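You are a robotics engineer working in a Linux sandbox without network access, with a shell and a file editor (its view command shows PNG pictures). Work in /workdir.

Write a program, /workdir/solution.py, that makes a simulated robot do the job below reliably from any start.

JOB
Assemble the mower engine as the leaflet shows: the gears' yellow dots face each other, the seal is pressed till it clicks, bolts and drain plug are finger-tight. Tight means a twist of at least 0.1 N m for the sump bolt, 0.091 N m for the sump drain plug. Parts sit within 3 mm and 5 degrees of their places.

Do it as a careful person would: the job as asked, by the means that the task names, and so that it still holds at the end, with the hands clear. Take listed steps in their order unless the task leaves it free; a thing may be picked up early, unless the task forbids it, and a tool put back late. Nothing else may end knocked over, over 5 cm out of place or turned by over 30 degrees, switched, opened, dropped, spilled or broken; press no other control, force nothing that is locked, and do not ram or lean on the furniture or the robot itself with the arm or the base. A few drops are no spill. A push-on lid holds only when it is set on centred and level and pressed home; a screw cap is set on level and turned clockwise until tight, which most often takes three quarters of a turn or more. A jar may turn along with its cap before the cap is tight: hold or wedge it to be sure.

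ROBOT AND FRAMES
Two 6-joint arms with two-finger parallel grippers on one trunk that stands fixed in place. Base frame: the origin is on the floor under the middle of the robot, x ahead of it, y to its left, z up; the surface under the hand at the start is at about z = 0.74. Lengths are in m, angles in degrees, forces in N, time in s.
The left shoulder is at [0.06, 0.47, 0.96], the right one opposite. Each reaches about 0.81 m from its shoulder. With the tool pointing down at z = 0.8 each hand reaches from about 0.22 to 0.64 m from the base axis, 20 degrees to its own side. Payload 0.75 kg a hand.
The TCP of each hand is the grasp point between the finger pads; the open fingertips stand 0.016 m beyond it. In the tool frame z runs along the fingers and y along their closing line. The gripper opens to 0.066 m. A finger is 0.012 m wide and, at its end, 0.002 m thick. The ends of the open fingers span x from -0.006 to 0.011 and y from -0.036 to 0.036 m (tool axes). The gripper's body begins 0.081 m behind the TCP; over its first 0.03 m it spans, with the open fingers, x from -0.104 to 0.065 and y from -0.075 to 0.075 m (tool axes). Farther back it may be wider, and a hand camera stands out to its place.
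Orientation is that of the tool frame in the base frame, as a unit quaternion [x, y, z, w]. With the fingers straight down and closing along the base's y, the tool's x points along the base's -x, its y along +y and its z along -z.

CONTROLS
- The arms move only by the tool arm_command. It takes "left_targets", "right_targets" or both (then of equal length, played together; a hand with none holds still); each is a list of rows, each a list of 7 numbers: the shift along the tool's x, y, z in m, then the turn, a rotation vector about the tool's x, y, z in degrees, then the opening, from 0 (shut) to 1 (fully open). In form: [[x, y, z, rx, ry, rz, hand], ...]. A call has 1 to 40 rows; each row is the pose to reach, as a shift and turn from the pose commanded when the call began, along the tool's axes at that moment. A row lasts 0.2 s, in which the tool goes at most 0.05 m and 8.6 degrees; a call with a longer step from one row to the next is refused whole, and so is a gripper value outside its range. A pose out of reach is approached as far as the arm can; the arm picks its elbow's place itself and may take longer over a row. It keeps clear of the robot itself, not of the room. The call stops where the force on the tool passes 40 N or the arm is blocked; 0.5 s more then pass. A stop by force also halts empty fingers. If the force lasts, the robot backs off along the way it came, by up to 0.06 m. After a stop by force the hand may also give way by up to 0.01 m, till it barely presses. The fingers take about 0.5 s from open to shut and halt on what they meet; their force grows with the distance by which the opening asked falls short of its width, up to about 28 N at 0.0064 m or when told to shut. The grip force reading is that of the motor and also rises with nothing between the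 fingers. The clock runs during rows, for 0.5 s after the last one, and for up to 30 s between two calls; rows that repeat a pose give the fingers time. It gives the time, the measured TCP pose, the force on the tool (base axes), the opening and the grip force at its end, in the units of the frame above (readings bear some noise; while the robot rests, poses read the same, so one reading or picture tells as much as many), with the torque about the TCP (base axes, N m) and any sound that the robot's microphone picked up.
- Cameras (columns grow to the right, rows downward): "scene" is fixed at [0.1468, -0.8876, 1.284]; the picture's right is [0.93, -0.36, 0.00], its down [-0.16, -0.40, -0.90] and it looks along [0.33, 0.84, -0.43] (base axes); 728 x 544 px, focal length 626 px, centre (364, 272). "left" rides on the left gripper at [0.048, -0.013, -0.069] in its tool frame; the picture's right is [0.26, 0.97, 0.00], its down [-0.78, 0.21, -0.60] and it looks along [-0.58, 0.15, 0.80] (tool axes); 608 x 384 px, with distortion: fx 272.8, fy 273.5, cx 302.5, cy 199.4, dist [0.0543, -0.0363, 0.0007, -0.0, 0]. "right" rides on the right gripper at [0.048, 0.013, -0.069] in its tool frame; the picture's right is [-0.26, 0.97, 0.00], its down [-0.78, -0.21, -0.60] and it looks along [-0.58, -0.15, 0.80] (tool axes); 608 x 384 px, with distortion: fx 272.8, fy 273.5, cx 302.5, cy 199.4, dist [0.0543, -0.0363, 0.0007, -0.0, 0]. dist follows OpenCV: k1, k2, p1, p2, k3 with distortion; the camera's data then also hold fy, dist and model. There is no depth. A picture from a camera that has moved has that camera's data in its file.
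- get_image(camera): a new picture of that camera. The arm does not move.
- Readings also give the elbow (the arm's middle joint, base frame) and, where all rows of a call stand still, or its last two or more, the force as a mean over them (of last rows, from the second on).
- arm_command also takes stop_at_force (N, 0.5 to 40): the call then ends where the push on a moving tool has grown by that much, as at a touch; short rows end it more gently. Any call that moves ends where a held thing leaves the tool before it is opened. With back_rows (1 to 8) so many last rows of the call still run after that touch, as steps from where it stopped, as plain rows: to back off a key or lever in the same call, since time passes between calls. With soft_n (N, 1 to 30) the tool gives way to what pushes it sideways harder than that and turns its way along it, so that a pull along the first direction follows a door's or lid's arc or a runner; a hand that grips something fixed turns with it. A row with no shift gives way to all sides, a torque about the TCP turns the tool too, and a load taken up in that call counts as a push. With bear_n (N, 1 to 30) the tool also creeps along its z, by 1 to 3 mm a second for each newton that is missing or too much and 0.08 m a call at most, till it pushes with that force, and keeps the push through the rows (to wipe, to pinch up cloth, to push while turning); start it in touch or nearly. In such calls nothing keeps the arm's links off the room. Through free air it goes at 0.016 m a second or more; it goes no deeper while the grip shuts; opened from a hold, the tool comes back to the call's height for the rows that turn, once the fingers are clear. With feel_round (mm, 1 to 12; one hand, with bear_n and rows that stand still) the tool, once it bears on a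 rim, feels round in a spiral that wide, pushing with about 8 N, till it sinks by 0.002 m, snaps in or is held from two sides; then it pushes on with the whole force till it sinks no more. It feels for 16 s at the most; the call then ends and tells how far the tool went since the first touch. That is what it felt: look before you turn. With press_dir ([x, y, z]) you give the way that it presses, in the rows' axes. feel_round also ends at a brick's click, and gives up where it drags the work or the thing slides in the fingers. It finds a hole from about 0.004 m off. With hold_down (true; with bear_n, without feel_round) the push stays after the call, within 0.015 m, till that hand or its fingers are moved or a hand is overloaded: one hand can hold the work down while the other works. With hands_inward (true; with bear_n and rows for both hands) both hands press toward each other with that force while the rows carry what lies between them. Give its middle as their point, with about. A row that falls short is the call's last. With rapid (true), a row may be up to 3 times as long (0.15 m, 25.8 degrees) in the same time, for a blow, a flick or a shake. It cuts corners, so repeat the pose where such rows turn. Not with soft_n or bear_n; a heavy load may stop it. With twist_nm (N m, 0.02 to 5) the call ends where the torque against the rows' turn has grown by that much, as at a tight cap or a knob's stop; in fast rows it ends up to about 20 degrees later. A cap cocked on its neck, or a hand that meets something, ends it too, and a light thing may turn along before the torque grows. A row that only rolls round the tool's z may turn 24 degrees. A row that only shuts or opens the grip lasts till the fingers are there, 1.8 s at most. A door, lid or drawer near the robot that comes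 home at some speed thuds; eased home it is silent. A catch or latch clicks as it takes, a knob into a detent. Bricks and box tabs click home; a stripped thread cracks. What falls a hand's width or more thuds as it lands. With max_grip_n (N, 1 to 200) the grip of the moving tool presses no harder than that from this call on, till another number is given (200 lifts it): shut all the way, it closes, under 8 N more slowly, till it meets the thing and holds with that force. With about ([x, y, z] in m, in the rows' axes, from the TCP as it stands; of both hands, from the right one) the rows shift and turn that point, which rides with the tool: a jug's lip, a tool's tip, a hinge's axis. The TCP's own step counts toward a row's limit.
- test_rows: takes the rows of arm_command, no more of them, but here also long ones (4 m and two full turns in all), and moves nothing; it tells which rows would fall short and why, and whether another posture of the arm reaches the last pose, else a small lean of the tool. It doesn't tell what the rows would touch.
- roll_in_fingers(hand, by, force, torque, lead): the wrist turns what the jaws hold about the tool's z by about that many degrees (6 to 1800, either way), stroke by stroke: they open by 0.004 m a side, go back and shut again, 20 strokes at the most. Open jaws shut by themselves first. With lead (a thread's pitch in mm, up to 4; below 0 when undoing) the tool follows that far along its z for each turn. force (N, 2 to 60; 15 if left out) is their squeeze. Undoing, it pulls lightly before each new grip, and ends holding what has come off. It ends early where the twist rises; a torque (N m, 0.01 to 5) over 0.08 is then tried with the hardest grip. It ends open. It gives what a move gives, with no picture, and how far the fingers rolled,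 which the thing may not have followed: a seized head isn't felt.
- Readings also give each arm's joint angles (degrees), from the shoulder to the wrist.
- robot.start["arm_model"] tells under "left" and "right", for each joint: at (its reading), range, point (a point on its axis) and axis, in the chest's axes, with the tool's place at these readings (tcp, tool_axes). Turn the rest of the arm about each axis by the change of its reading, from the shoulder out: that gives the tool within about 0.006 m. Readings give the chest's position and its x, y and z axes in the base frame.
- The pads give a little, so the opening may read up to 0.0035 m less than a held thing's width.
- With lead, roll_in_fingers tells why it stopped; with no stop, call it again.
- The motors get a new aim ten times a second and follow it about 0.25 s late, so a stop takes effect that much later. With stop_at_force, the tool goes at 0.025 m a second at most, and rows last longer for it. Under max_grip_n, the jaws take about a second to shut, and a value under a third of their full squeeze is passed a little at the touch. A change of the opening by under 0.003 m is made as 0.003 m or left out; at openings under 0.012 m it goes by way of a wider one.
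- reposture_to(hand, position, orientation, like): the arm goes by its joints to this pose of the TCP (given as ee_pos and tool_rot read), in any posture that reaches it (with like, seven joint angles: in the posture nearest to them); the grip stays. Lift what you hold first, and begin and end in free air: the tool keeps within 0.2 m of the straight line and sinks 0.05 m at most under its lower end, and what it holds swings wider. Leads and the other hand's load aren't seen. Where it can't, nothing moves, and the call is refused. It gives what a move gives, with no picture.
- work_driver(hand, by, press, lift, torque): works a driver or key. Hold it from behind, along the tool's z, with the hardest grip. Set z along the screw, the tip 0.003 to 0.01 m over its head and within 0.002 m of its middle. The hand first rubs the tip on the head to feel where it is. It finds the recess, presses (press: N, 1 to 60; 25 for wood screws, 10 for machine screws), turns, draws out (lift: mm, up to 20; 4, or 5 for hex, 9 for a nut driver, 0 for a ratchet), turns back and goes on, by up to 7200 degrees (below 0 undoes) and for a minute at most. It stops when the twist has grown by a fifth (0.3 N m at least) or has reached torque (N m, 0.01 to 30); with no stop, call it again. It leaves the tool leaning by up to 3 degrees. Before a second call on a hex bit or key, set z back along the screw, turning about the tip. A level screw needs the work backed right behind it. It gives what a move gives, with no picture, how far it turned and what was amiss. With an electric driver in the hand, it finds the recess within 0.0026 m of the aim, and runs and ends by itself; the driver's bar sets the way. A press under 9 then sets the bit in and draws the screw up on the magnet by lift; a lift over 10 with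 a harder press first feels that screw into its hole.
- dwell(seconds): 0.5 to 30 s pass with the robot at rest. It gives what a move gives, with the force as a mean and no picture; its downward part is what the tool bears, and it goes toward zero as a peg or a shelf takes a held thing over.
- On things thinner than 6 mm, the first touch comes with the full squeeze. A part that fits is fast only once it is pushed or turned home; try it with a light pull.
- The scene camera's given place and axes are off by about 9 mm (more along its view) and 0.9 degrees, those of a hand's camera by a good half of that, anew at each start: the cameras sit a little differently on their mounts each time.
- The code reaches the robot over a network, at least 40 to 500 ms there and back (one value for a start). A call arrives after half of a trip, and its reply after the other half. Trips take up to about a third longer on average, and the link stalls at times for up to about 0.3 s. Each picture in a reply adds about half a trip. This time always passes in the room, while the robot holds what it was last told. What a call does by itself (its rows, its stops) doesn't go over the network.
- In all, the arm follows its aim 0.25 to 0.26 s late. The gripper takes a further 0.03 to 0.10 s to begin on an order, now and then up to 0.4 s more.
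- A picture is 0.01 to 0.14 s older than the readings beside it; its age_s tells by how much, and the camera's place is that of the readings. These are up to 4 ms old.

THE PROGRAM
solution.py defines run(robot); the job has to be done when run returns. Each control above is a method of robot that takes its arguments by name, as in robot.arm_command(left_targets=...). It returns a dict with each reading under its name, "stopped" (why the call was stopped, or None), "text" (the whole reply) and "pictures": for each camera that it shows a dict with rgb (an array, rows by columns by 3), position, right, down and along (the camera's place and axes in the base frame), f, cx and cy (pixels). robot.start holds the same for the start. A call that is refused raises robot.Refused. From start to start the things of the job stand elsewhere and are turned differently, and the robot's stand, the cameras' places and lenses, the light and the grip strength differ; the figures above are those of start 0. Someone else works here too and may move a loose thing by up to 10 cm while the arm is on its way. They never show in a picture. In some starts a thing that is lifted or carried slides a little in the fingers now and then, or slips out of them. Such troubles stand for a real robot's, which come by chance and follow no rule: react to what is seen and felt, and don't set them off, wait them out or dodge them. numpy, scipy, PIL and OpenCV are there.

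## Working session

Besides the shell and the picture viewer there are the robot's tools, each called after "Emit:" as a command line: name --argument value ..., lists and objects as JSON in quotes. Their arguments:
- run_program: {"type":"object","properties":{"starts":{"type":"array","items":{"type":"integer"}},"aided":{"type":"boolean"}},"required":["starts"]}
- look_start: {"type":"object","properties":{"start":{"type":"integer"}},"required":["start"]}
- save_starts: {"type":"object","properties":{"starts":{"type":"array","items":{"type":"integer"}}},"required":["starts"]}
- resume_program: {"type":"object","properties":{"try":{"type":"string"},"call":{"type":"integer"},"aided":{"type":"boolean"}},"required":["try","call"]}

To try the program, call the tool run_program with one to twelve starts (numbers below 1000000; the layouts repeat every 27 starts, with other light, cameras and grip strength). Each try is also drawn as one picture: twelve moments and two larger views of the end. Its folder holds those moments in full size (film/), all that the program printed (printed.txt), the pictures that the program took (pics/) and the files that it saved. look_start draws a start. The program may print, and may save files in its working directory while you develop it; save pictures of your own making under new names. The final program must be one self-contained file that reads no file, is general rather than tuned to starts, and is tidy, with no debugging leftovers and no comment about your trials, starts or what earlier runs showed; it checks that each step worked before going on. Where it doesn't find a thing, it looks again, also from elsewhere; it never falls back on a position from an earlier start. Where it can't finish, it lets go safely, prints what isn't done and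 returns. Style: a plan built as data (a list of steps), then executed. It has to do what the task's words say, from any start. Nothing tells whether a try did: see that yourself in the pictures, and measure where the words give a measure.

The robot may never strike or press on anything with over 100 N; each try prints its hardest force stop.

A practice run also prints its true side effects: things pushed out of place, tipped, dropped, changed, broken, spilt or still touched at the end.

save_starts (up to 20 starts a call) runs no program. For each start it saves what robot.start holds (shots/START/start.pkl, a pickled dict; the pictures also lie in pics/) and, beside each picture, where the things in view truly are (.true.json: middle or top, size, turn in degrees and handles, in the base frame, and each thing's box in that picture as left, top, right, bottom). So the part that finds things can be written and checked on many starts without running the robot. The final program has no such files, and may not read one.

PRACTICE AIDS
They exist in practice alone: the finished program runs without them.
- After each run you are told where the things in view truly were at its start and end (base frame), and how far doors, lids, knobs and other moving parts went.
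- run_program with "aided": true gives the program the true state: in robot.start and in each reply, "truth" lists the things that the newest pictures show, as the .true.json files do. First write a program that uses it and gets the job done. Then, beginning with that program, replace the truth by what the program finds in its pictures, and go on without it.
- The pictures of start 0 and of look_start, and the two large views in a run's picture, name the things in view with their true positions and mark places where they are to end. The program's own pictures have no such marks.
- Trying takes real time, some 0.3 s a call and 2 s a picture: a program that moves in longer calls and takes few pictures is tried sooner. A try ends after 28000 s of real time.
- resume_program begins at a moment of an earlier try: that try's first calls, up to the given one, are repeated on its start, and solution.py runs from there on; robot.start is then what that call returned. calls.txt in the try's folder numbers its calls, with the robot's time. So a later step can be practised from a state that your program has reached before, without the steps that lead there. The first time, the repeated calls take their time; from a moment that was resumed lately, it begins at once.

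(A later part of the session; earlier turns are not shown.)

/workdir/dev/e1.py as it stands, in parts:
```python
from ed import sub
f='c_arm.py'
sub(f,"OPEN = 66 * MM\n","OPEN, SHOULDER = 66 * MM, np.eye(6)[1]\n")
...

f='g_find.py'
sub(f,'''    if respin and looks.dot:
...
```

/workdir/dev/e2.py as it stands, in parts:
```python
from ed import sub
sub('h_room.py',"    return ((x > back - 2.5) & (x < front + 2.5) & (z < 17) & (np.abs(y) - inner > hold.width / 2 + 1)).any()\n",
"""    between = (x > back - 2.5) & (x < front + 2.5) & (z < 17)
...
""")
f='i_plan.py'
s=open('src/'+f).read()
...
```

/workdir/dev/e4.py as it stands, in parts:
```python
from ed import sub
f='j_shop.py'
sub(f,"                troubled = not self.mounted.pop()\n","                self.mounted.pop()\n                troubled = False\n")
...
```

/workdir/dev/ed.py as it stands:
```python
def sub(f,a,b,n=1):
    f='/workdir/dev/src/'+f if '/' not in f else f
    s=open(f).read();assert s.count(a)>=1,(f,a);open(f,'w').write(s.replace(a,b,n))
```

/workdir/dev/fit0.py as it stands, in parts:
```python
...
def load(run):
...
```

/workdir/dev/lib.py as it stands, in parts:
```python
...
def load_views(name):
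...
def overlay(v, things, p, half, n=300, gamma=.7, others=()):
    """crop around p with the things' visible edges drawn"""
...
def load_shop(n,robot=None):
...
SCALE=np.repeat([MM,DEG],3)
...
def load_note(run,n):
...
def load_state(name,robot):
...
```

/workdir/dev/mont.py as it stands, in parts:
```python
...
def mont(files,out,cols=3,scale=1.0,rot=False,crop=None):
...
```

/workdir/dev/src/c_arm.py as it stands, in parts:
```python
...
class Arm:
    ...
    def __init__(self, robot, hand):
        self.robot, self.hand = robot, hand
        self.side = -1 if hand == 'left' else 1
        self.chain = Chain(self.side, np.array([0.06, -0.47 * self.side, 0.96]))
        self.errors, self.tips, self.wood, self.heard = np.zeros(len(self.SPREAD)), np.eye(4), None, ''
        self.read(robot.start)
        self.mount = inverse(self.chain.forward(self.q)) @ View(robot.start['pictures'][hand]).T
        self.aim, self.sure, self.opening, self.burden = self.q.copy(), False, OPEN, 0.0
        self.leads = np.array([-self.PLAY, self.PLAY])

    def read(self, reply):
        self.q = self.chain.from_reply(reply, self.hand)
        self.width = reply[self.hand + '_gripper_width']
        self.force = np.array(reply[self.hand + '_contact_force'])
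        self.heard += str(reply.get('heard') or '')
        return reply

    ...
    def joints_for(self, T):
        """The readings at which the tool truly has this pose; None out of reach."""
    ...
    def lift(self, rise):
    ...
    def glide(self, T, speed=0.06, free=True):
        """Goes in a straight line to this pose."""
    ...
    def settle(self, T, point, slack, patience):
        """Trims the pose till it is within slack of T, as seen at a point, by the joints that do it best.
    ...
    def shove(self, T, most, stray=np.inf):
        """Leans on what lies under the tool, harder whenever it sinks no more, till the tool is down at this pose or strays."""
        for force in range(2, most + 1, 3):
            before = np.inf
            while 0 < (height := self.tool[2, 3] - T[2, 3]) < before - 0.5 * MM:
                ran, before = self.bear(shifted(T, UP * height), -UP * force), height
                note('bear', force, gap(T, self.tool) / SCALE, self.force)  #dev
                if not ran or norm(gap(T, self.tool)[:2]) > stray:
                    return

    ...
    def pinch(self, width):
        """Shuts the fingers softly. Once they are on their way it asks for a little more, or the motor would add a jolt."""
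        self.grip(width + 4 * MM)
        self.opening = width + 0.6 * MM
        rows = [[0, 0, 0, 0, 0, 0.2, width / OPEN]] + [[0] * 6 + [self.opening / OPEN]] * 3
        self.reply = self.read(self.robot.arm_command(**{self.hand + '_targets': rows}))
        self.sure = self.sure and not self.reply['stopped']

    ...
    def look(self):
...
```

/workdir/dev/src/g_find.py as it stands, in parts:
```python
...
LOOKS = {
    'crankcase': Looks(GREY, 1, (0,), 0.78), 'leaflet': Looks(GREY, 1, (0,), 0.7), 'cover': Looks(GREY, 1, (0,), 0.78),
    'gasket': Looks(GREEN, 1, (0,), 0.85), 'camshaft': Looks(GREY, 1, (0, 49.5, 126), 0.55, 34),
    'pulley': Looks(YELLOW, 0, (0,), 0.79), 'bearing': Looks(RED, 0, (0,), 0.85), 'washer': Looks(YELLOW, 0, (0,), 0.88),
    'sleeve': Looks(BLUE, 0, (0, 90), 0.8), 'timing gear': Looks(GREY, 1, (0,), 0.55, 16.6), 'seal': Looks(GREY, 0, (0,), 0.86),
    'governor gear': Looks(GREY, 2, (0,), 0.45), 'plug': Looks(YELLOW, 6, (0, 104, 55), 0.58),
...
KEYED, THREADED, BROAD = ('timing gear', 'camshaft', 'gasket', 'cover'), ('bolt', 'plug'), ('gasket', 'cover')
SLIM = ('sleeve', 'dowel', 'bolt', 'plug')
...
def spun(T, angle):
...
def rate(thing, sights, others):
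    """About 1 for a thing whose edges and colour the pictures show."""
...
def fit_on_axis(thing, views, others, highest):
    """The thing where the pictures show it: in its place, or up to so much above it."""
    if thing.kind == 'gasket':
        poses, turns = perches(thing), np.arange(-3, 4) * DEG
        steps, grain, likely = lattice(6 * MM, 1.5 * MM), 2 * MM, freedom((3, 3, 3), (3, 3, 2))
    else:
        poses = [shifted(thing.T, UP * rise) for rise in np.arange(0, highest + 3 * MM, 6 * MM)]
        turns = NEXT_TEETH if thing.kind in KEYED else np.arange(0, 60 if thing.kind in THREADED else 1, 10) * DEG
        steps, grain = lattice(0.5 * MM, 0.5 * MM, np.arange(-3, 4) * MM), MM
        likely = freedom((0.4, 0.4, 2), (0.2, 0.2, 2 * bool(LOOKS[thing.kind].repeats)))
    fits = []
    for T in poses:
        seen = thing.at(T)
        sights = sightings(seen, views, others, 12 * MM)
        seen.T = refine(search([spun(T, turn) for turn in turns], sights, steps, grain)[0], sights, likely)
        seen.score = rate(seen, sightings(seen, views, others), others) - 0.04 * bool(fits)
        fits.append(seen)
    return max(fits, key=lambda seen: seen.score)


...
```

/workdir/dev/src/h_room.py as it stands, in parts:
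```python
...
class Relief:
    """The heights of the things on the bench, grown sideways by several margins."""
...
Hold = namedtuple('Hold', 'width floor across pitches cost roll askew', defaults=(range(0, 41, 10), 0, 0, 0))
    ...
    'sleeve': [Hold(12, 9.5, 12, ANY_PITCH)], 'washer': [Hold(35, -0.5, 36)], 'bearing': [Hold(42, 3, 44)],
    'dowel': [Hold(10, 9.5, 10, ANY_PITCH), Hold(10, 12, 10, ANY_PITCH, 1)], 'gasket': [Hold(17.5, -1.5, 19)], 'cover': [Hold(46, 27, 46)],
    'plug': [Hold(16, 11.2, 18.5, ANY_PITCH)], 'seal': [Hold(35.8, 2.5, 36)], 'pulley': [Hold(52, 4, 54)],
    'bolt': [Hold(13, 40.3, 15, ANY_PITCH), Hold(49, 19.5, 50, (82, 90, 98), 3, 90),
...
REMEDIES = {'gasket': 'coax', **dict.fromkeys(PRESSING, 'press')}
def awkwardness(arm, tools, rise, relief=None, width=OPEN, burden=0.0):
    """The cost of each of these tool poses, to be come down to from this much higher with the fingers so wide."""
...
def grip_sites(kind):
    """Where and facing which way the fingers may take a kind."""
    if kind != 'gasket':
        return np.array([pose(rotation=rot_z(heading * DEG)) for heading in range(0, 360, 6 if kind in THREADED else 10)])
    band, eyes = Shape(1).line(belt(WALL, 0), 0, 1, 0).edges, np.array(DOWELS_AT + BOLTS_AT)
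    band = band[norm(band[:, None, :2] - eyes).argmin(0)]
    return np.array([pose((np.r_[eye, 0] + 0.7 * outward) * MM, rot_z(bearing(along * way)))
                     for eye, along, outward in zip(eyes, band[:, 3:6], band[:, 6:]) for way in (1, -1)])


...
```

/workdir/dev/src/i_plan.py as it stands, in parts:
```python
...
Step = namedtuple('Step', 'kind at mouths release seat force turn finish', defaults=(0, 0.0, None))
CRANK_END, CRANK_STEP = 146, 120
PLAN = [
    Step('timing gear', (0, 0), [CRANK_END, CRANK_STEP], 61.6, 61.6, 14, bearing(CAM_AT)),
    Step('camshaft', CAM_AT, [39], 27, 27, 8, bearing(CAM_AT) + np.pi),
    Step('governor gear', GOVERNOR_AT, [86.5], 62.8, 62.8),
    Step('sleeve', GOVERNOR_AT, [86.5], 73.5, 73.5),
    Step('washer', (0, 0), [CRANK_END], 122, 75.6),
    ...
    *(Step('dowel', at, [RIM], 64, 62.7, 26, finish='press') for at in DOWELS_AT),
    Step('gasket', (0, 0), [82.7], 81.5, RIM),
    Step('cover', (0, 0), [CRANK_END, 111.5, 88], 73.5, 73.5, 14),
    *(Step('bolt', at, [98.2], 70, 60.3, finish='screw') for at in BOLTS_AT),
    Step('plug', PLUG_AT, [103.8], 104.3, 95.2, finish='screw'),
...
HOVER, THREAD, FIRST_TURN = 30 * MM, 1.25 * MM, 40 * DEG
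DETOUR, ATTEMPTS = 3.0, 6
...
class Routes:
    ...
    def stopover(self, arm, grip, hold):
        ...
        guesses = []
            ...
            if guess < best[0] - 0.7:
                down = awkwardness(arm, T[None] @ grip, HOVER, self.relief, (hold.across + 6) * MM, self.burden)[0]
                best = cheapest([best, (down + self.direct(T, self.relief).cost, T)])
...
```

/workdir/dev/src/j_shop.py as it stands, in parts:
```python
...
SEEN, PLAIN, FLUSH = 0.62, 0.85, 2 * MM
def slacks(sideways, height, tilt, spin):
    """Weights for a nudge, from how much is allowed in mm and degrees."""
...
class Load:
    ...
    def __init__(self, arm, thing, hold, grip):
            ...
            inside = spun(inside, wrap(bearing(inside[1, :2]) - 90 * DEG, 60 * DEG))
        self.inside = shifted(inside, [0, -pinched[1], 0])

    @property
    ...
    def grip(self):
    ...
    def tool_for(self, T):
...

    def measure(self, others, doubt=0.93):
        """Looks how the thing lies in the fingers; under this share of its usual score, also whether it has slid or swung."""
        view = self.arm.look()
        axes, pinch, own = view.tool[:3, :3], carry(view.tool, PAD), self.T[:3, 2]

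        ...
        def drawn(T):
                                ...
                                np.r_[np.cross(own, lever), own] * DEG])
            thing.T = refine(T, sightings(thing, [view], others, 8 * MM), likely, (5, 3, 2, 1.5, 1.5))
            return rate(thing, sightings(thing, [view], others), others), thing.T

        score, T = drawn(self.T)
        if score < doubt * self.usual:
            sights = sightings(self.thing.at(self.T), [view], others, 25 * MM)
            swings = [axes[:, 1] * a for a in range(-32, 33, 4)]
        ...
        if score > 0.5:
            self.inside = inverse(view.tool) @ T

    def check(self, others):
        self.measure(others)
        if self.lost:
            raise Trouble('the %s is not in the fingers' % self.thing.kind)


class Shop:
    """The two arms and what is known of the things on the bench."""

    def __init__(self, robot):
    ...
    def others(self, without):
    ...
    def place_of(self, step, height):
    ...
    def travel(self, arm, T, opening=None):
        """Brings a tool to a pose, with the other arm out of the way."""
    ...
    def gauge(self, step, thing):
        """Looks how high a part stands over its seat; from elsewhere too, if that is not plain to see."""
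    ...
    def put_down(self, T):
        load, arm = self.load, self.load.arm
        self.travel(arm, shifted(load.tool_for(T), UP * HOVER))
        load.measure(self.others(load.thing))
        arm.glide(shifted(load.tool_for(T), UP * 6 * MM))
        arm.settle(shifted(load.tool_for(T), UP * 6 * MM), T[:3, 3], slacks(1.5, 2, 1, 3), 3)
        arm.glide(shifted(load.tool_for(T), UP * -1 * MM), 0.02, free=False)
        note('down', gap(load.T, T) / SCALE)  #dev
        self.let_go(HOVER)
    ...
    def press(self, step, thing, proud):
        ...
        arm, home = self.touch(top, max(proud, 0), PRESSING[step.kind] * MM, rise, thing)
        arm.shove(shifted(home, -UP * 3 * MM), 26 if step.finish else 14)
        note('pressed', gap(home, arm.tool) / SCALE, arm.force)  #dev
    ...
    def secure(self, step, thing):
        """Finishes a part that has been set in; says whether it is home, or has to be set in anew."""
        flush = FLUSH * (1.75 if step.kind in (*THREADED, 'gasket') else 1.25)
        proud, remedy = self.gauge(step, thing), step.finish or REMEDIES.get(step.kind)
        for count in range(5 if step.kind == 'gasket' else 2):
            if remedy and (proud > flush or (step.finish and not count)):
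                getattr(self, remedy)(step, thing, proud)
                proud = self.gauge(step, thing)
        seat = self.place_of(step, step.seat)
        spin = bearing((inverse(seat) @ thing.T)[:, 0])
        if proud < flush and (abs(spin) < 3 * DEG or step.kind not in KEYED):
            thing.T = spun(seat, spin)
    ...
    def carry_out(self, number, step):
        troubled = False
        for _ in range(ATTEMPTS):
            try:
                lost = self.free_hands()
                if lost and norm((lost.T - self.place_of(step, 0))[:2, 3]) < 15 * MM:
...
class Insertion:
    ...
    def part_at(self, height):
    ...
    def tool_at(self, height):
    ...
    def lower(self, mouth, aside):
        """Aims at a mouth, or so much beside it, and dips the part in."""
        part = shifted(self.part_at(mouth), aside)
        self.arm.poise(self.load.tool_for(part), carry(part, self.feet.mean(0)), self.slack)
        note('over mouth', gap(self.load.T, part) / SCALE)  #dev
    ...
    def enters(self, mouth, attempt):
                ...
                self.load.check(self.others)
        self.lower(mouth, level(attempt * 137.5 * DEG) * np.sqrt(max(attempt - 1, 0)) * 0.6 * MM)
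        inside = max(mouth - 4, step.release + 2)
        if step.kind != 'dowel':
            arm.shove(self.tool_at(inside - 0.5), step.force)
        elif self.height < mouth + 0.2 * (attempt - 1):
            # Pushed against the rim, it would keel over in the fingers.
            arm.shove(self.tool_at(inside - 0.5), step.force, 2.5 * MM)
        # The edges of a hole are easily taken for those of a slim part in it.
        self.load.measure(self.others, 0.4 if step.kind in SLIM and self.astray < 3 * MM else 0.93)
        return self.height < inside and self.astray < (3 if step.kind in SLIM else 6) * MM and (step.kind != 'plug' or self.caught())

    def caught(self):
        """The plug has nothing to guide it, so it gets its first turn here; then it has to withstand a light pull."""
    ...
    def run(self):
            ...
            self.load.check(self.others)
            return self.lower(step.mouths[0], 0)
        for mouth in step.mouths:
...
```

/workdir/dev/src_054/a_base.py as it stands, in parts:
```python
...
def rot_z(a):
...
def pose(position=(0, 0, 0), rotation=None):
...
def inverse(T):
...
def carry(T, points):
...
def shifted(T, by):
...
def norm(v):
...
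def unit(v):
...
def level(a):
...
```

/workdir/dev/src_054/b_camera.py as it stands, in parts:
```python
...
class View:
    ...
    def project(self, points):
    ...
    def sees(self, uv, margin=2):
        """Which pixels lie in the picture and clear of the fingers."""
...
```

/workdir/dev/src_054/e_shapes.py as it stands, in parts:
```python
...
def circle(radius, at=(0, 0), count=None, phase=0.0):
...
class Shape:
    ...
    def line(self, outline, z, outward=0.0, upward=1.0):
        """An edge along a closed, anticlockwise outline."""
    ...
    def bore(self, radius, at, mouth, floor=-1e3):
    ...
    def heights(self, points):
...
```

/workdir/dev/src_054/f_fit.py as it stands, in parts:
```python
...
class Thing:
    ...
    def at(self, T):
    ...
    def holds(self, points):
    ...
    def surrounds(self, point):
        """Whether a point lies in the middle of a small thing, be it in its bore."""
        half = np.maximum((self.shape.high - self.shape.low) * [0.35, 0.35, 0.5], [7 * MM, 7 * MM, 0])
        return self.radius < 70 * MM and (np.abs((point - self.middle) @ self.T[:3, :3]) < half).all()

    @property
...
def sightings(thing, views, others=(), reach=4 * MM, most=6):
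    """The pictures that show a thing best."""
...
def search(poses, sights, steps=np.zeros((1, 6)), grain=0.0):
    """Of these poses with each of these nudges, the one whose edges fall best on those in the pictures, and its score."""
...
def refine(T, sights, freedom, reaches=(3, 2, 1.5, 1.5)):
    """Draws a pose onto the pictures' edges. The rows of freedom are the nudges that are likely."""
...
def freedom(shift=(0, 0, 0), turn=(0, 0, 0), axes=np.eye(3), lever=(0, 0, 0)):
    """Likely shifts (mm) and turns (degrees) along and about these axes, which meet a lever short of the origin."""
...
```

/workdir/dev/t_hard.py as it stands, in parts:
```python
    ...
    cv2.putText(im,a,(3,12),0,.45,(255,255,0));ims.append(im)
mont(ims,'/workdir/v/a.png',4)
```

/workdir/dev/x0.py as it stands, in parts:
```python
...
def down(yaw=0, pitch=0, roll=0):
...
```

```bash
cd /workdir/dev; cp -r src src_058; python - <<'X'
from ed import sub
# pulley, cover flats
sub('h_room.py', "'cover': [Hold(46, 27, 46)],", "'cover': [Hold(45, 27, 46, range(0, 46, 5))],")
sub('h_room.py', "'pulley': [Hold(52, 4, 54)],", "'pulley': [Hold(52, 8, 54)],")
sub('h_room.py', '''    """Where and facing which way the fingers may take a kind."""
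    if kind != 'gasket':
        return np.array([pose(rotation=rot_z(heading * DEG)) for heading in range(0, 360, 6 if kind in THREADED else 10)])
''', '''    """Where and facing which way the fingers may take a kind. The cover swings unless its boss is held by two of its twelve flats."""
    if kind != 'gasket':
        step = 30 if kind == 'cover' else 6 if kind in THREADED else 10
        return np.array([pose(rotation=rot_z(heading * DEG)) for heading in range(0, 360, step)])
''')
# plan forces
sub('i_plan.py', "Step('governor gear', GOVERNOR_AT, [86.5], 62.8, 62.8),", "Step('governor gear', GOVERNOR_AT, [86.5], 62.8, 62.8, 8),")
sub('i_plan.py', "Step('sleeve', GOVERNOR_AT, [86.5], 73.5, 73.5),", "Step('sleeve', GOVERNOR_AT, [86.5], 73.5, 73.5, 5),")
sub('i_plan.py', "Step('bolt', at, [98.2], 70, 60.3, finish='screw')", "Step('bolt', at, [98.2], 70, 60.3, 5, finish='screw')")
sub('i_plan.py', "[CRANK_END, 111.5, 88], 73.5", "[CRANK_END, 111.5, 88, DOWEL_END], 73.5")
sub('i_plan.py', "Step('gasket', (0, 0), [82.7], 81.5, RIM)", "Step('gasket', (0, 0), [DOWEL_END], 81.5, RIM)")
sub('i_plan.py', "CRANK_END, CRANK_STEP = 146, 120", "CRANK_END, CRANK_STEP, DOWEL_END = 146, 120, 82.7")
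sub('i_plan.py', "down = awkwardness(arm, T[None] @ grip, HOVER,", "down = awkwardness(arm, shifted(T, UP * 2.5 * MM)[None] @ grip, HOVER,")
# pinch, click
sub('c_arm.py', '''        self.grip(width + 4 * MM)
        self.opening = width + 0.6 * MM
''', '''        self.grip(width + 5 * MM)
        # The fingers' zero drifts, and they go to whole millimetres.
        width += MM * (self.width < width + 4.78 * MM)
        self.opening = width + 0.6 * MM
''')
sub('c_arm.py', "self.errors, self.tips, self.wood, self.heard = np.zeros(len(self.SPREAD)), np.eye(4), None, ''", "self.errors, self.tips, self.wood, self.clicks = np.zeros(len(self.SPREAD)), np.eye(4), None, 0")
sub('c_arm.py', "        self.heard += str(reply.get('heard') or '')\n", "        self.clicks += any(sound in str(reply.get('heard')) for sound in ('snap', 'click'))\n")
sub('c_arm.py', '''till the tool is down at this pose or strays."""
        for force''', '''till the tool is down at this pose, strays or clicks."""
        clicks = self.clicks
        for force''')
sub('c_arm.py', "if not ran or norm(gap(T, self.tool)[:2]) > stray:", "if not ran or norm(gap(T, self.tool)[:2]) > stray or self.clicks > clicks:")
# gauge of a ring that hangs high on the shaft
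sub('g_find.py', '''        likely = freedom((0.4, 0.4, 2), (0.2, 0.2, 2 * bool(LOOKS[thing.kind].repeats)))
    fits = []
    for T in poses:
        seen = thing.at(T)
        sights = sightings(seen, views, others, 12 * MM)
        seen.T = refine(search([spun(T, turn) for turn in turns], sights, steps, grain)[0], sights, likely)
''', '''        likely = freedom((0.4, 0.4, 2), (0.2, 0.2, 2 * bool(LOOKS[thing.kind].repeats)))
    fits = []
    for T in poses:
        seen = thing.at(T)
        sights = sightings(seen, views, others, 12 * MM)
        seen.T = refine(search([spun(T, turn) for turn in turns], sights, steps, grain)[0], sights, likely)
        if thing.kind in ('washer', 'seal') and T[2, 3] > thing.T[2, 3] + 10 * MM:
            # A ring may hang askew on the thin end of the shaft.
            seen.T = refine(seen.T, sights, freedom((1.5, 1.5, 2), (8, 8, 0)), (6, 5, 4, 3, 2, 1.5))
''')
sub('f_fit.py', '''        """Whether a point lies in the middle of a small thing, be it in its bore."""
        half = np.maximum((self.shape.high - self.shape.low) * [0.35, 0.35, 0.5], [7 * MM, 7 * MM, 0])
        return self.radius < 70 * MM and (np.abs((point - self.middle) @ self.T[:3, :3]) < half).all()
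''', '''        """Whether a point lies in the middle of a small thing or in a bore."""
        if self.radius > 70 * MM:
            return self.kind != 'rack' and self.holds(point + np.c_[circle(7 * MM, count=8), np.zeros(8)]).sum() > 4
        half = np.maximum((self.shape.high - self.shape.low) * [0.35, 0.35, 0.5], [7 * MM, 7 * MM, 0])
        return (np.abs((point - self.middle) @ self.T[:3, :3]) < half).all()
''')
# Load
sub('j_shop.py', '''        self.inside = shifted(inside, [0, -pinched[1], 0])
''', '''        self.inside = self.at_first = shifted(inside, [0, -pinched[1], 0])
''')
sub('j_shop.py', '''    def measure(self, others, doubt=0.93):
        """Looks how the thing lies in the fingers; under this share of its usual score, also whether it has slid or swung."""
        view = self.arm.look()
''', '''    def tool_to_rest(self, T):
        """The tool's pose for setting it down. If it has swung too far, the bench has to turn it back."""
        return T @ inverse(self.at_first) if self.arm.joints_for(self.tool_for(T)) is None else self.tool_for(T)

    def measure(self, others, doubt=0.93, earlier=None):
        """Looks how the thing lies in the fingers; under this share of its usual score, also whether it has slid or swung."""
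        view = self.arm.look()
        views = [view]
        if earlier:
            earlier.T = view.T
            views.append(earlier)
''')
sub('j_shop.py', '''            thing.T = refine(T, sightings(thing, [view], others, 8 * MM), likely, (5, 3, 2, 1.5, 1.5))
            return rate(thing, sightings(thing, [view], others), others), thing.T
''', '''            thing.T = refine(T, sightings(thing, views, others, 8 * MM), likely, (5, 3, 2, 1.5, 1.5))
            return rate(thing, sightings(thing, views, others), others), thing.T
''')
sub('j_shop.py', "sights = sightings(self.thing.at(self.T), [view], others, 25 * MM)", "sights = sightings(self.thing.at(self.T), views, others, 25 * MM)")
sub('j_shop.py', '''            self.inside = inverse(view.tool) @ T

    def check(self, others):
        self.measure(others)
''', '''            self.inside = inverse(view.tool) @ T
        return view

    def check(self, others):
        before, view = self.inside, self.measure(others)
        if self.thing.kind in SLIM and (self.score < 0.5 or norm(gap(before, self.inside)[:3]) > 1.5 * MM):
            # What lies behind a slim part may be taken for it, but not in two pictures from different heights.
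            self.inside = before
            self.arm.lift(15 * MM)
            self.measure(others, earlier=view)
''')
sub('j_shop.py', '''        self.travel(arm, shifted(load.tool_for(T), UP * HOVER))
        load.measure(self.others(load.thing))
        arm.glide(shifted(load.tool_for(T), UP * 6 * MM))
        arm.settle(shifted(load.tool_for(T), UP * 6 * MM), T[:3, 3], slacks(1.5, 2, 1, 3), 3)
        arm.glide(shifted(load.tool_for(T), UP * -1 * MM), 0.02, free=False)
''', '''        self.travel(arm, shifted(load.tool_to_rest(T), UP * HOVER))
        load.measure(self.others(load.thing))
        tool = load.tool_to_rest(T)
        arm.glide(shifted(tool, UP * 6 * MM))
        arm.settle(shifted(tool, UP * 6 * MM), T[:3, 3], slacks(1.5, 2, 1, 3), 3)
        arm.glide(shifted(tool, UP * -1 * MM), 0.02, free=False)
''')
# secure: click
sub('j_shop.py', '''        flush = FLUSH * (1.75 if step.kind in (*THREADED, 'gasket') else 1.25)
        proud, remedy = self.gauge(step, thing), step.finish or REMEDIES.get(step.kind)
        for count in range(5 if step.kind == 'gasket' else 2):
            if remedy and (proud > flush or (step.finish and not count)):
                getattr(self, remedy)(step, thing, proud)
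                proud = self.gauge(step, thing)
''', '''        flush = FLUSH * (2.25 if step.kind == 'seal' else 1.75 if step.kind in (*THREADED, 'gasket') else 1.25)
        proud, remedy = self.gauge(step, thing), step.finish or REMEDIES.get(step.kind)

        def silent():
            return step.kind == 'seal' and not any(arm.clicks for arm in self.arms)

        for count in range(5 if step.kind == 'gasket' else 2):
            if remedy and (proud > flush or silent() or (step.finish and not count)):
                getattr(self, remedy)(step, thing, proud)
                proud = self.gauge(step, thing)
''')
sub('j_shop.py', "        if proud < flush and (abs(spin) < 3 * DEG or step.kind not in KEYED):", "        if proud < flush and not silent() and (abs(spin) < 3 * DEG or step.kind not in KEYED):")
sub('j_shop.py', '''        troubled = False
        for _ in range(ATTEMPTS):''', '''        troubled = False
        for arm in self.arms:
            arm.clicks = 0
        for _ in range(ATTEMPTS):''')
sub('j_shop.py', "26 if step.finish else 14)", "32 if step.kind == 'seal' else 26 if step.finish else 14)")
# insertion
sub('j_shop.py', '''        part = shifted(self.part_at(mouth), aside)
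''', '''        part = spun(shifted(self.part_at(mouth), aside), aside[0] / (60 * MM) * (mouth == DOWEL_END))
''')
sub('j_shop.py', "return self.lower(step.mouths[0], 0)", "return self.lower(step.mouths[0], np.zeros(3))")
sub('j_shop.py', '''        self.lower(mouth, level(attempt * 137.5 * DEG) * np.sqrt(max(attempt - 1, 0)) * 0.6 * MM)
        inside = max(mouth - 4, step.release + 2)
        if step.kind != 'dowel':
            arm.shove(self.tool_at(inside - 0.5), step.force)
        elif self.height < mouth + 0.2 * (attempt - 1):
            # Pushed against the rim, it would keel over in the fingers.
            arm.shove(self.tool_at(inside - 0.5), step.force, 2.5 * MM)
        # The edges of a hole are easily taken for those of a slim part in it.
        self.load.measure(self.others, 0.4 if step.kind in SLIM and self.astray < 3 * MM else 0.93)
        return self.height < inside and self.astray < (3 if step.kind in SLIM else 6) * MM and (step.kind != 'plug' or self.caught())
''', '''        if self.height > mouth + 2 or attempt:
            self.lower(mouth, level(attempt * 137.5 * DEG) * np.sqrt(max(attempt - 1, 0)) * 0.6 * MM)
        inside = max(mouth - 4, step.release + 2)
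        if step.kind not in SLIM:
            arm.shove(self.tool_at(inside - 0.5), step.force)
            self.load.measure(self.others)
            return self.height < inside and self.astray < 6 * MM
        # Pushed hard against the rim, a slim part would keel over in the fingers.
        for depth, force in ((0.2 * (1 - attempt), 8), (1.5, step.force)):
            if self.height < mouth - depth:
                arm.shove(self.tool_at(inside - 0.5), min(force, step.force), 2.5 * MM)
        return self.height < inside and self.astray < 4 * MM and (step.kind != 'plug' or self.caught())
''')
X
grep -n "def lost" -A3 src/j_shop.py; grep -n "heard" src/*.py lib.py | cut -c1-120
OMP_NUM_THREADS=1 python - <<'X'
from lib import *
S=load_state('/workdir/runs/055_start19/s4.pkl',None);st=PLAN[4];seat=S.place_of(st,st.seat)
for ns in ([44],[44,45],[44,45,46],[47,48],[47,48,49]):
    V=[load_note('055_start19',n)[0] for n in ns];w=[t for t in S.things if t.kind=='washer'][0]
    f=fit_on_axis(Thing('washer',seat),V,S.others(w),(146-75.6 if len(ns)==3 else 46.4)*MM);print(ns,gap(seat,f.T)/SCALE,f.score)
X
```

```text
42:    def lost(self):
43-        return self.score < 0.5 or self.arm.width < (0.75 * self.hold.width - 1.5) * MM
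44-
45-    def tool_for(self, T):
src/c_arm.py:48:        self.clicks += any(sound in str(reply.get('heard')) for sound in ('snap', 'click'))
[44] [ 1.2  -1.21 33.96  5.98  9.68 -0.  ] 0.9567165970827198
[44, 45] [-0.05 -0.05 38.49  9.07 14.39  0.  ] 0.900438925270178
[44, 45, 46] [ 0.07  0.2  38.31  9.74 15.2  -0.  ] 0.8894173500563827
[47, 48] [-1.3  -0.28 43.85 -0.63  5.58 -0.  ] 0.5543466365174508
[47, 48, 49] [ 0.57  0.53 37.02  4.81 11.14 -0.  ] 0.6133548824868663
```

```bash
cd /workdir/dev; python - <<'X'
from ed import sub
sub('g_find.py', '''        seen.T = refine(search([spun(T, turn) for turn in turns], sights, steps, grain)[0], sights, likely)
        if thing.kind in ('washer', 'seal') and T[2, 3] > thing.T[2, 3] + 10 * MM:
            # A ring may hang askew on the thin end of the shaft.
            seen.T = refine(seen.T, sights, freedom((1.5, 1.5, 2), (8, 8, 0)), (6, 5, 4, 3, 2, 1.5))
''', '''        if thing.kind in ('washer', 'seal') and T[2, 3] > thing.T[2, 3] + 10 * MM:
            # A ring may hang askew on the shaft.
            tilts = [T @ pose(rotation=rot(level(way * DEG) * tilt * DEG)) for way in range(0, 360, 30) for tilt in (8, 16)]
            seen.T = refine(search([T, *tilts], sights, steps, grain)[0], sights, freedom((1.5, 1.5, 2), (6, 6, 0)), (5, 3, 2, 1.5))
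        else:
            seen.T = refine(search([spun(T, turn) for turn in turns], sights, steps, grain)[0], sights, likely)
''')
X
OMP_NUM_THREADS=1 python - <<'X'
from lib import *
S=load_state('/workdir/runs/055_start19/s4.pkl',None);st=PLAN[4];seat=S.place_of(st,st.seat)
for ns in ([44],[44,45],[44,45,46],[48],[47,48],[47,48,49]):
    V=[load_note('055_start19',n)[0] for n in ns];w=[t for t in S.things if t.kind=='washer'][0];t0=time.time()
    f=fit_on_axis(Thing('washer',seat),V,S.others(w),(146-75.6 if len(ns)==3 else 46.4)*MM);print(ns,gap(seat,f.T)/SCALE,f.score,time.time()-t0)
import glob
for d in sorted(glob.glob('/workdir/runs/055_*')):
    for k,kind in ((4,'washer'),(15,'seal')):
      ls=[l for l in open(d+'/log.txt') if 'gauge '+kind in l][:1]
      if ls and '19' not in d[-2:]:
        S=load_state(d+'/s%d.pkl'%k,None);st=PLAN[k];seat=S.place_of(st,st.seat);w=[t for t in S.things if t.kind==kind][0]
        f=fit_on_axis(Thing(kind,seat),[load_note(d.split('/')[-1],int(ls[0].split('#')[1]))[0]],S.others(w),46.4*MM);print(d[-2:],kind,gap(seat,f.T)/SCALE,'%.2f'%f.score,ls[0].split(']')[1].strip())
X
cat t_grip.py
```

```text
[44] [-0.71  0.51 40.75 10.76 15.33  0.28] 0.9478533521689491 0.1423180103302002
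[44, 45] [ 0.21 -0.07 38.07  8.07 14.33  2.01] 0.9056176104979033 0.29422450065612793
[44, 45, 46] [-0.02  0.02 38.55  9.13 15.02  0.1 ] 0.8900921031330196 0.6656990051269531
[48] [-0.4   0.16 39.35 10.44 17.02  0.13] 0.8723580191652999 0.14563965797424316
[47, 48] [-0.4   0.16 39.35 10.44 17.02  0.13] 0.8723580191652999 0.1463005542755127
[47, 48, 49] [ 0.03 -0.14 38.95 10.35 16.69  0.14] 0.8785001491539296 0.4209756851196289
t2 washer [-0.26 -0.08  0.71  0.01 -0.03  0.  ] 0.90 0.56 0.90 #42
t2 seal [-0.62 -0.06  2.58 -0.   -0.02  0.  ] 1.01 2.59 1.01 #145
43 washer [ 0.26 -0.38  0.3   0.02  0.   -0.  ] 0.90 0.59 0.88 #36
43 seal [-0.41 -0.02  7.34  9.68 13.59 -0.94] 0.89 3.31 0.82 #156
45 washer [ 0.05 -0.18  0.09  0.01 -0.01 -0.  ] 0.89 0.59 0.91 #57
48 washer [ 0.59  0.51 38.63 -2.34  2.5   0.07] 0.13 40.81 0.13 #43
49 washer [ 0.54  0.62  1.48 -0.01  0.01  0.  ] 0.96 1.20 0.98 #35
49 seal [ -0.57  -0.72   8.12  10.43 -10.32  -0.51] 0.91 2.31 0.89 #141
50 washer [ 0.06 -0.27  1.78 -0.   -0.01  0.  ] 0.88 1.77 0.87 #32
52 washer [ 0.01 -0.38  1.8   0.01 -0.01 -0.  ] 0.88 1.96 0.89 #31
from lib import *
for n in map(int,sys.argv[1:]):
    S=load_shop(n);t=time.time();todo=list(S.things);out=[]
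    for st in PLAN:
        c=[k for k in todo if k.kind==st.kind]
        if not c: continue
        _,th,RT=cheapest([(RT.best_pick(DETOUR).cost,th,RT) for th in c for RT in [Routes(S,st,th)]]);todo.remove(th);o=st.kind[:4]+' '
        for k in range(3):
            det=DETOUR*(1+3*k);P=RT.best_pick(det)
            if not np.isfinite(P.cost): o+='FAIL(%.2f,%.2f)'%tuple(th.middle[:2]);break
            o+='%s%.0f%s/%.0f'%(P.arm.hand[0],np.arccos(-(th.T@P.grip)[2,2])/DEG,'(%d,%d)'%(P.hold.floor,P.hold.askew) if P.hold.cost else '',P.cost)
            g=squared(P.grip,P.hold);c0=RT.seating(P.arm,g,P.hold)[0]
            if c0<RT.least+det: break
            c1,T=RT.stopover(P.arm,g,P.hold)
            if c0<c1+det: o+='!';break
            if not np.isfinite(c1): o+='NOSPOT';break
            th.T=T;o+='>'
        out.append(o+' '*int(P.cost>7));th.T=S.place_of(st,st.seat)
    print(n,' '.join(x.strip() for x in out if '>' in x or 'FAIL' in x or 'NOSP' in x or x[-1]==' '),'t%.0f'%(time.time()-t))
```

```bash
cd /workdir/dev; python - <<'X'
from ed import sub
sub('g_find.py', "if thing.kind in ('washer', 'seal') and T[2, 3] > thing.T[2, 3] + 10 * MM:\n            # A ring may hang", "if thing.kind == 'washer' and T[2, 3] > thing.T[2, 3] + 10 * MM:\n            # It may hang")
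X
cat > showlay.py <<'X'
from lib import *
ims=[]
for n in map(int,sys.argv[1:]):
    S=load_shop(n);H=Relief(S.things).maps[...,0];H=np.where(H>0,H-BENCH,0)
    im=np.full(H.shape+(3,),255,np.uint8);im[H>0]=cv2.applyColorMap(np.uint8(np.clip(H/.09,0,1)*255),cv2.COLORMAP_TURBO)[...,::-1][H>0]
    c=lambda p:tuple(int(x) for x in ((p[1]+.8)*1000,(p[0]-.1)*1000))
    for y in(.47,-.47):
        for r in(600,660,720): cv2.circle(im,c((.06,y)),r,(0,160,0) if y>0 else (160,0,160),1)
    cv2.polylines(im,[np.int32([c(p) for p in S.bench])],True,(0,0,0),1)
    im=np.ascontiguousarray(im[200:780,480:1280][::-1,::-1]);im=cv2.resize(im,None,fx=.55,fy=.55,interpolation=cv2.INTER_AREA)
    for t in S.loose:
        u=c(t.middle);cv2.putText(im,t.kind[:3],(int((1280-u[0])*.55)+7,int((780-u[1])*.55)),0,.33,(0,0,0))
    cv2.putText(im,'L%d'%(n%27),(3,14),0,.5,(255,0,0));ims.append(im)
mont(ims,'/workdir/v/a.png',3)
X
OMP_NUM_THREADS=1 python showlay.py 0 37 14 42 44 47 19 7 8 48 49 9
```

```text
(no output)
```

View /workdir/v/a.png

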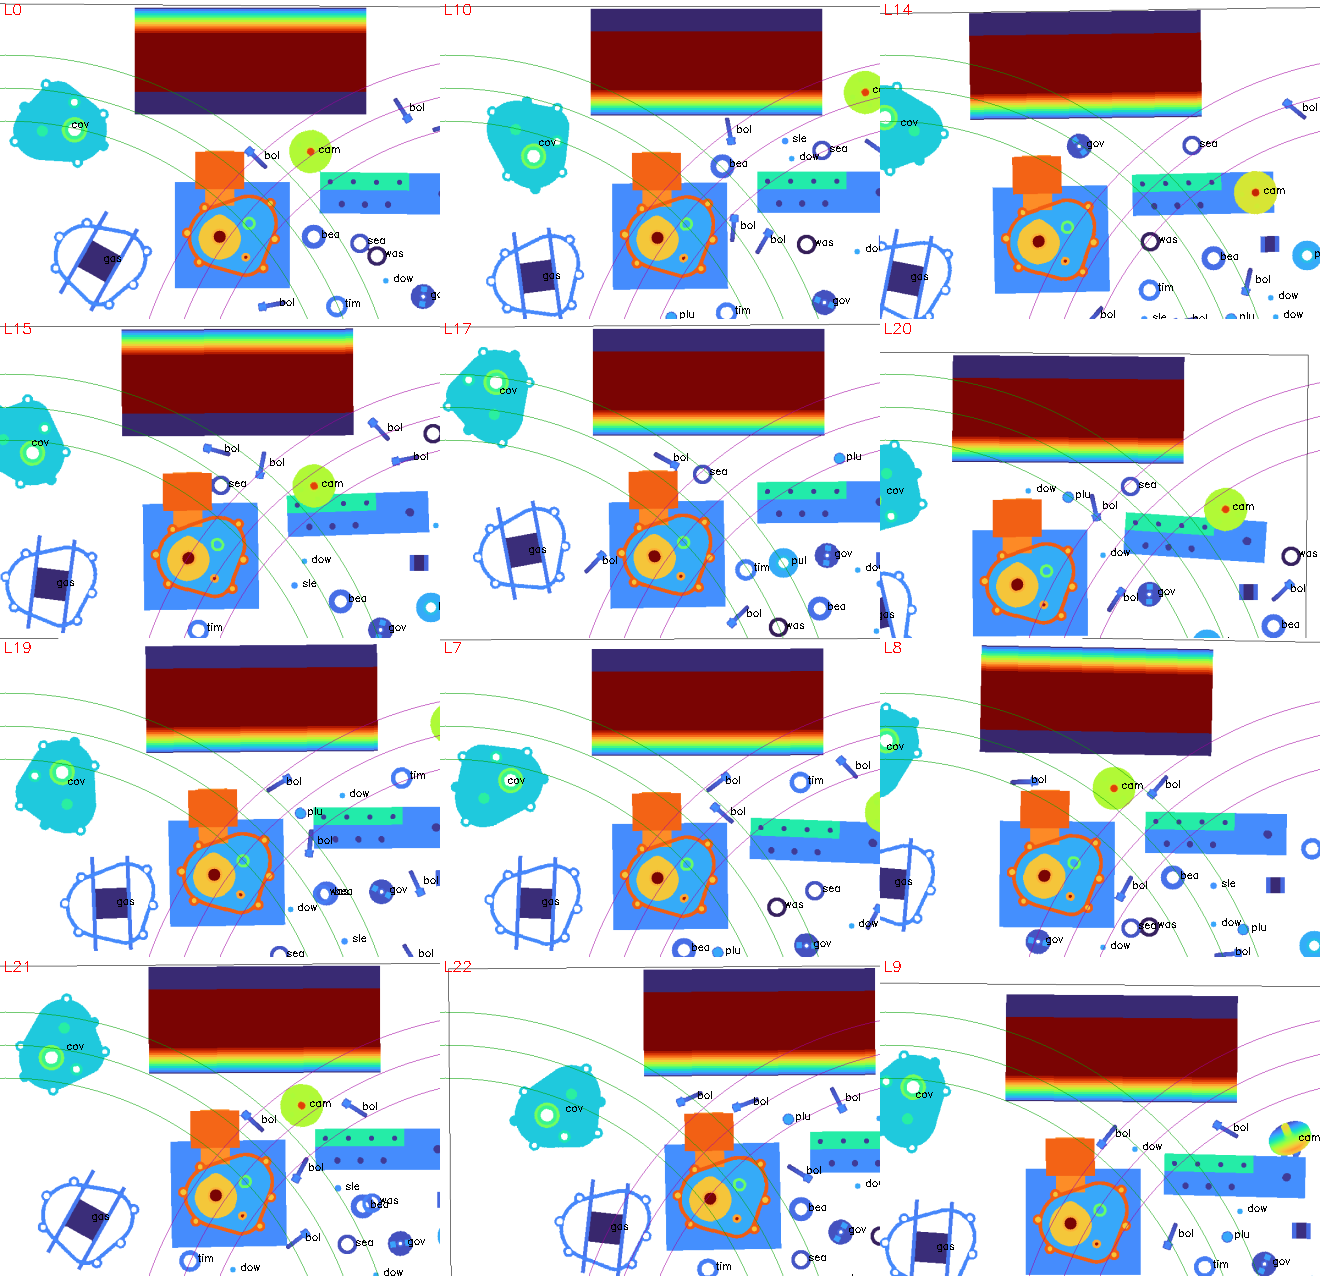

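```bash
cd /workdir/dev; OMP_NUM_THREADS=1 python - <<'X'
from lib import *
ims=[]
for n in (44,47,0):
    A,V,D=load_views(f'/workdir/data/s{n}.pkl');S=load_shop(n);E=[t for t in S.things if t.kind=='crankcase'][0]
    p=carry(E.T,np.array([130,0,40])*MM)
    vs=[v for v in V if v.sees(v.project(p[None]),50)[0]]
    vs=sorted(vs,key=lambda v:norm(v.eye-p))
    sel=[]
    for v in vs:
        if all(unit(v.eye-p)@unit(o.eye-p)<.85 for o in sel): sel.append(v)
    for v in sel[:3]:
        im=overlay(v,[],p,.085,420);uv0=v.project(p);r=.085/((p-v.eye)@v.T[:3,2])*v.focal[0];k=420/(2*r)
        C=np.array([(x,y,z) for x in(87,154) for y in(-44,44) for z in(0,71)])*MM;U=(v.project(carry(E.T,C))-uv0)*k+210
        for i in range(8):
            for j in range(i):
                if (C[i]!=C[j]).sum()==1: cv2.line(im,tuple(map(int,U[i])),tuple(map(int,U[j])),(255,0,255),1)
        ims.append(im)
mont(ims[:6],'/workdir/v/a.png',3)
X
```

```text
(no output)
```

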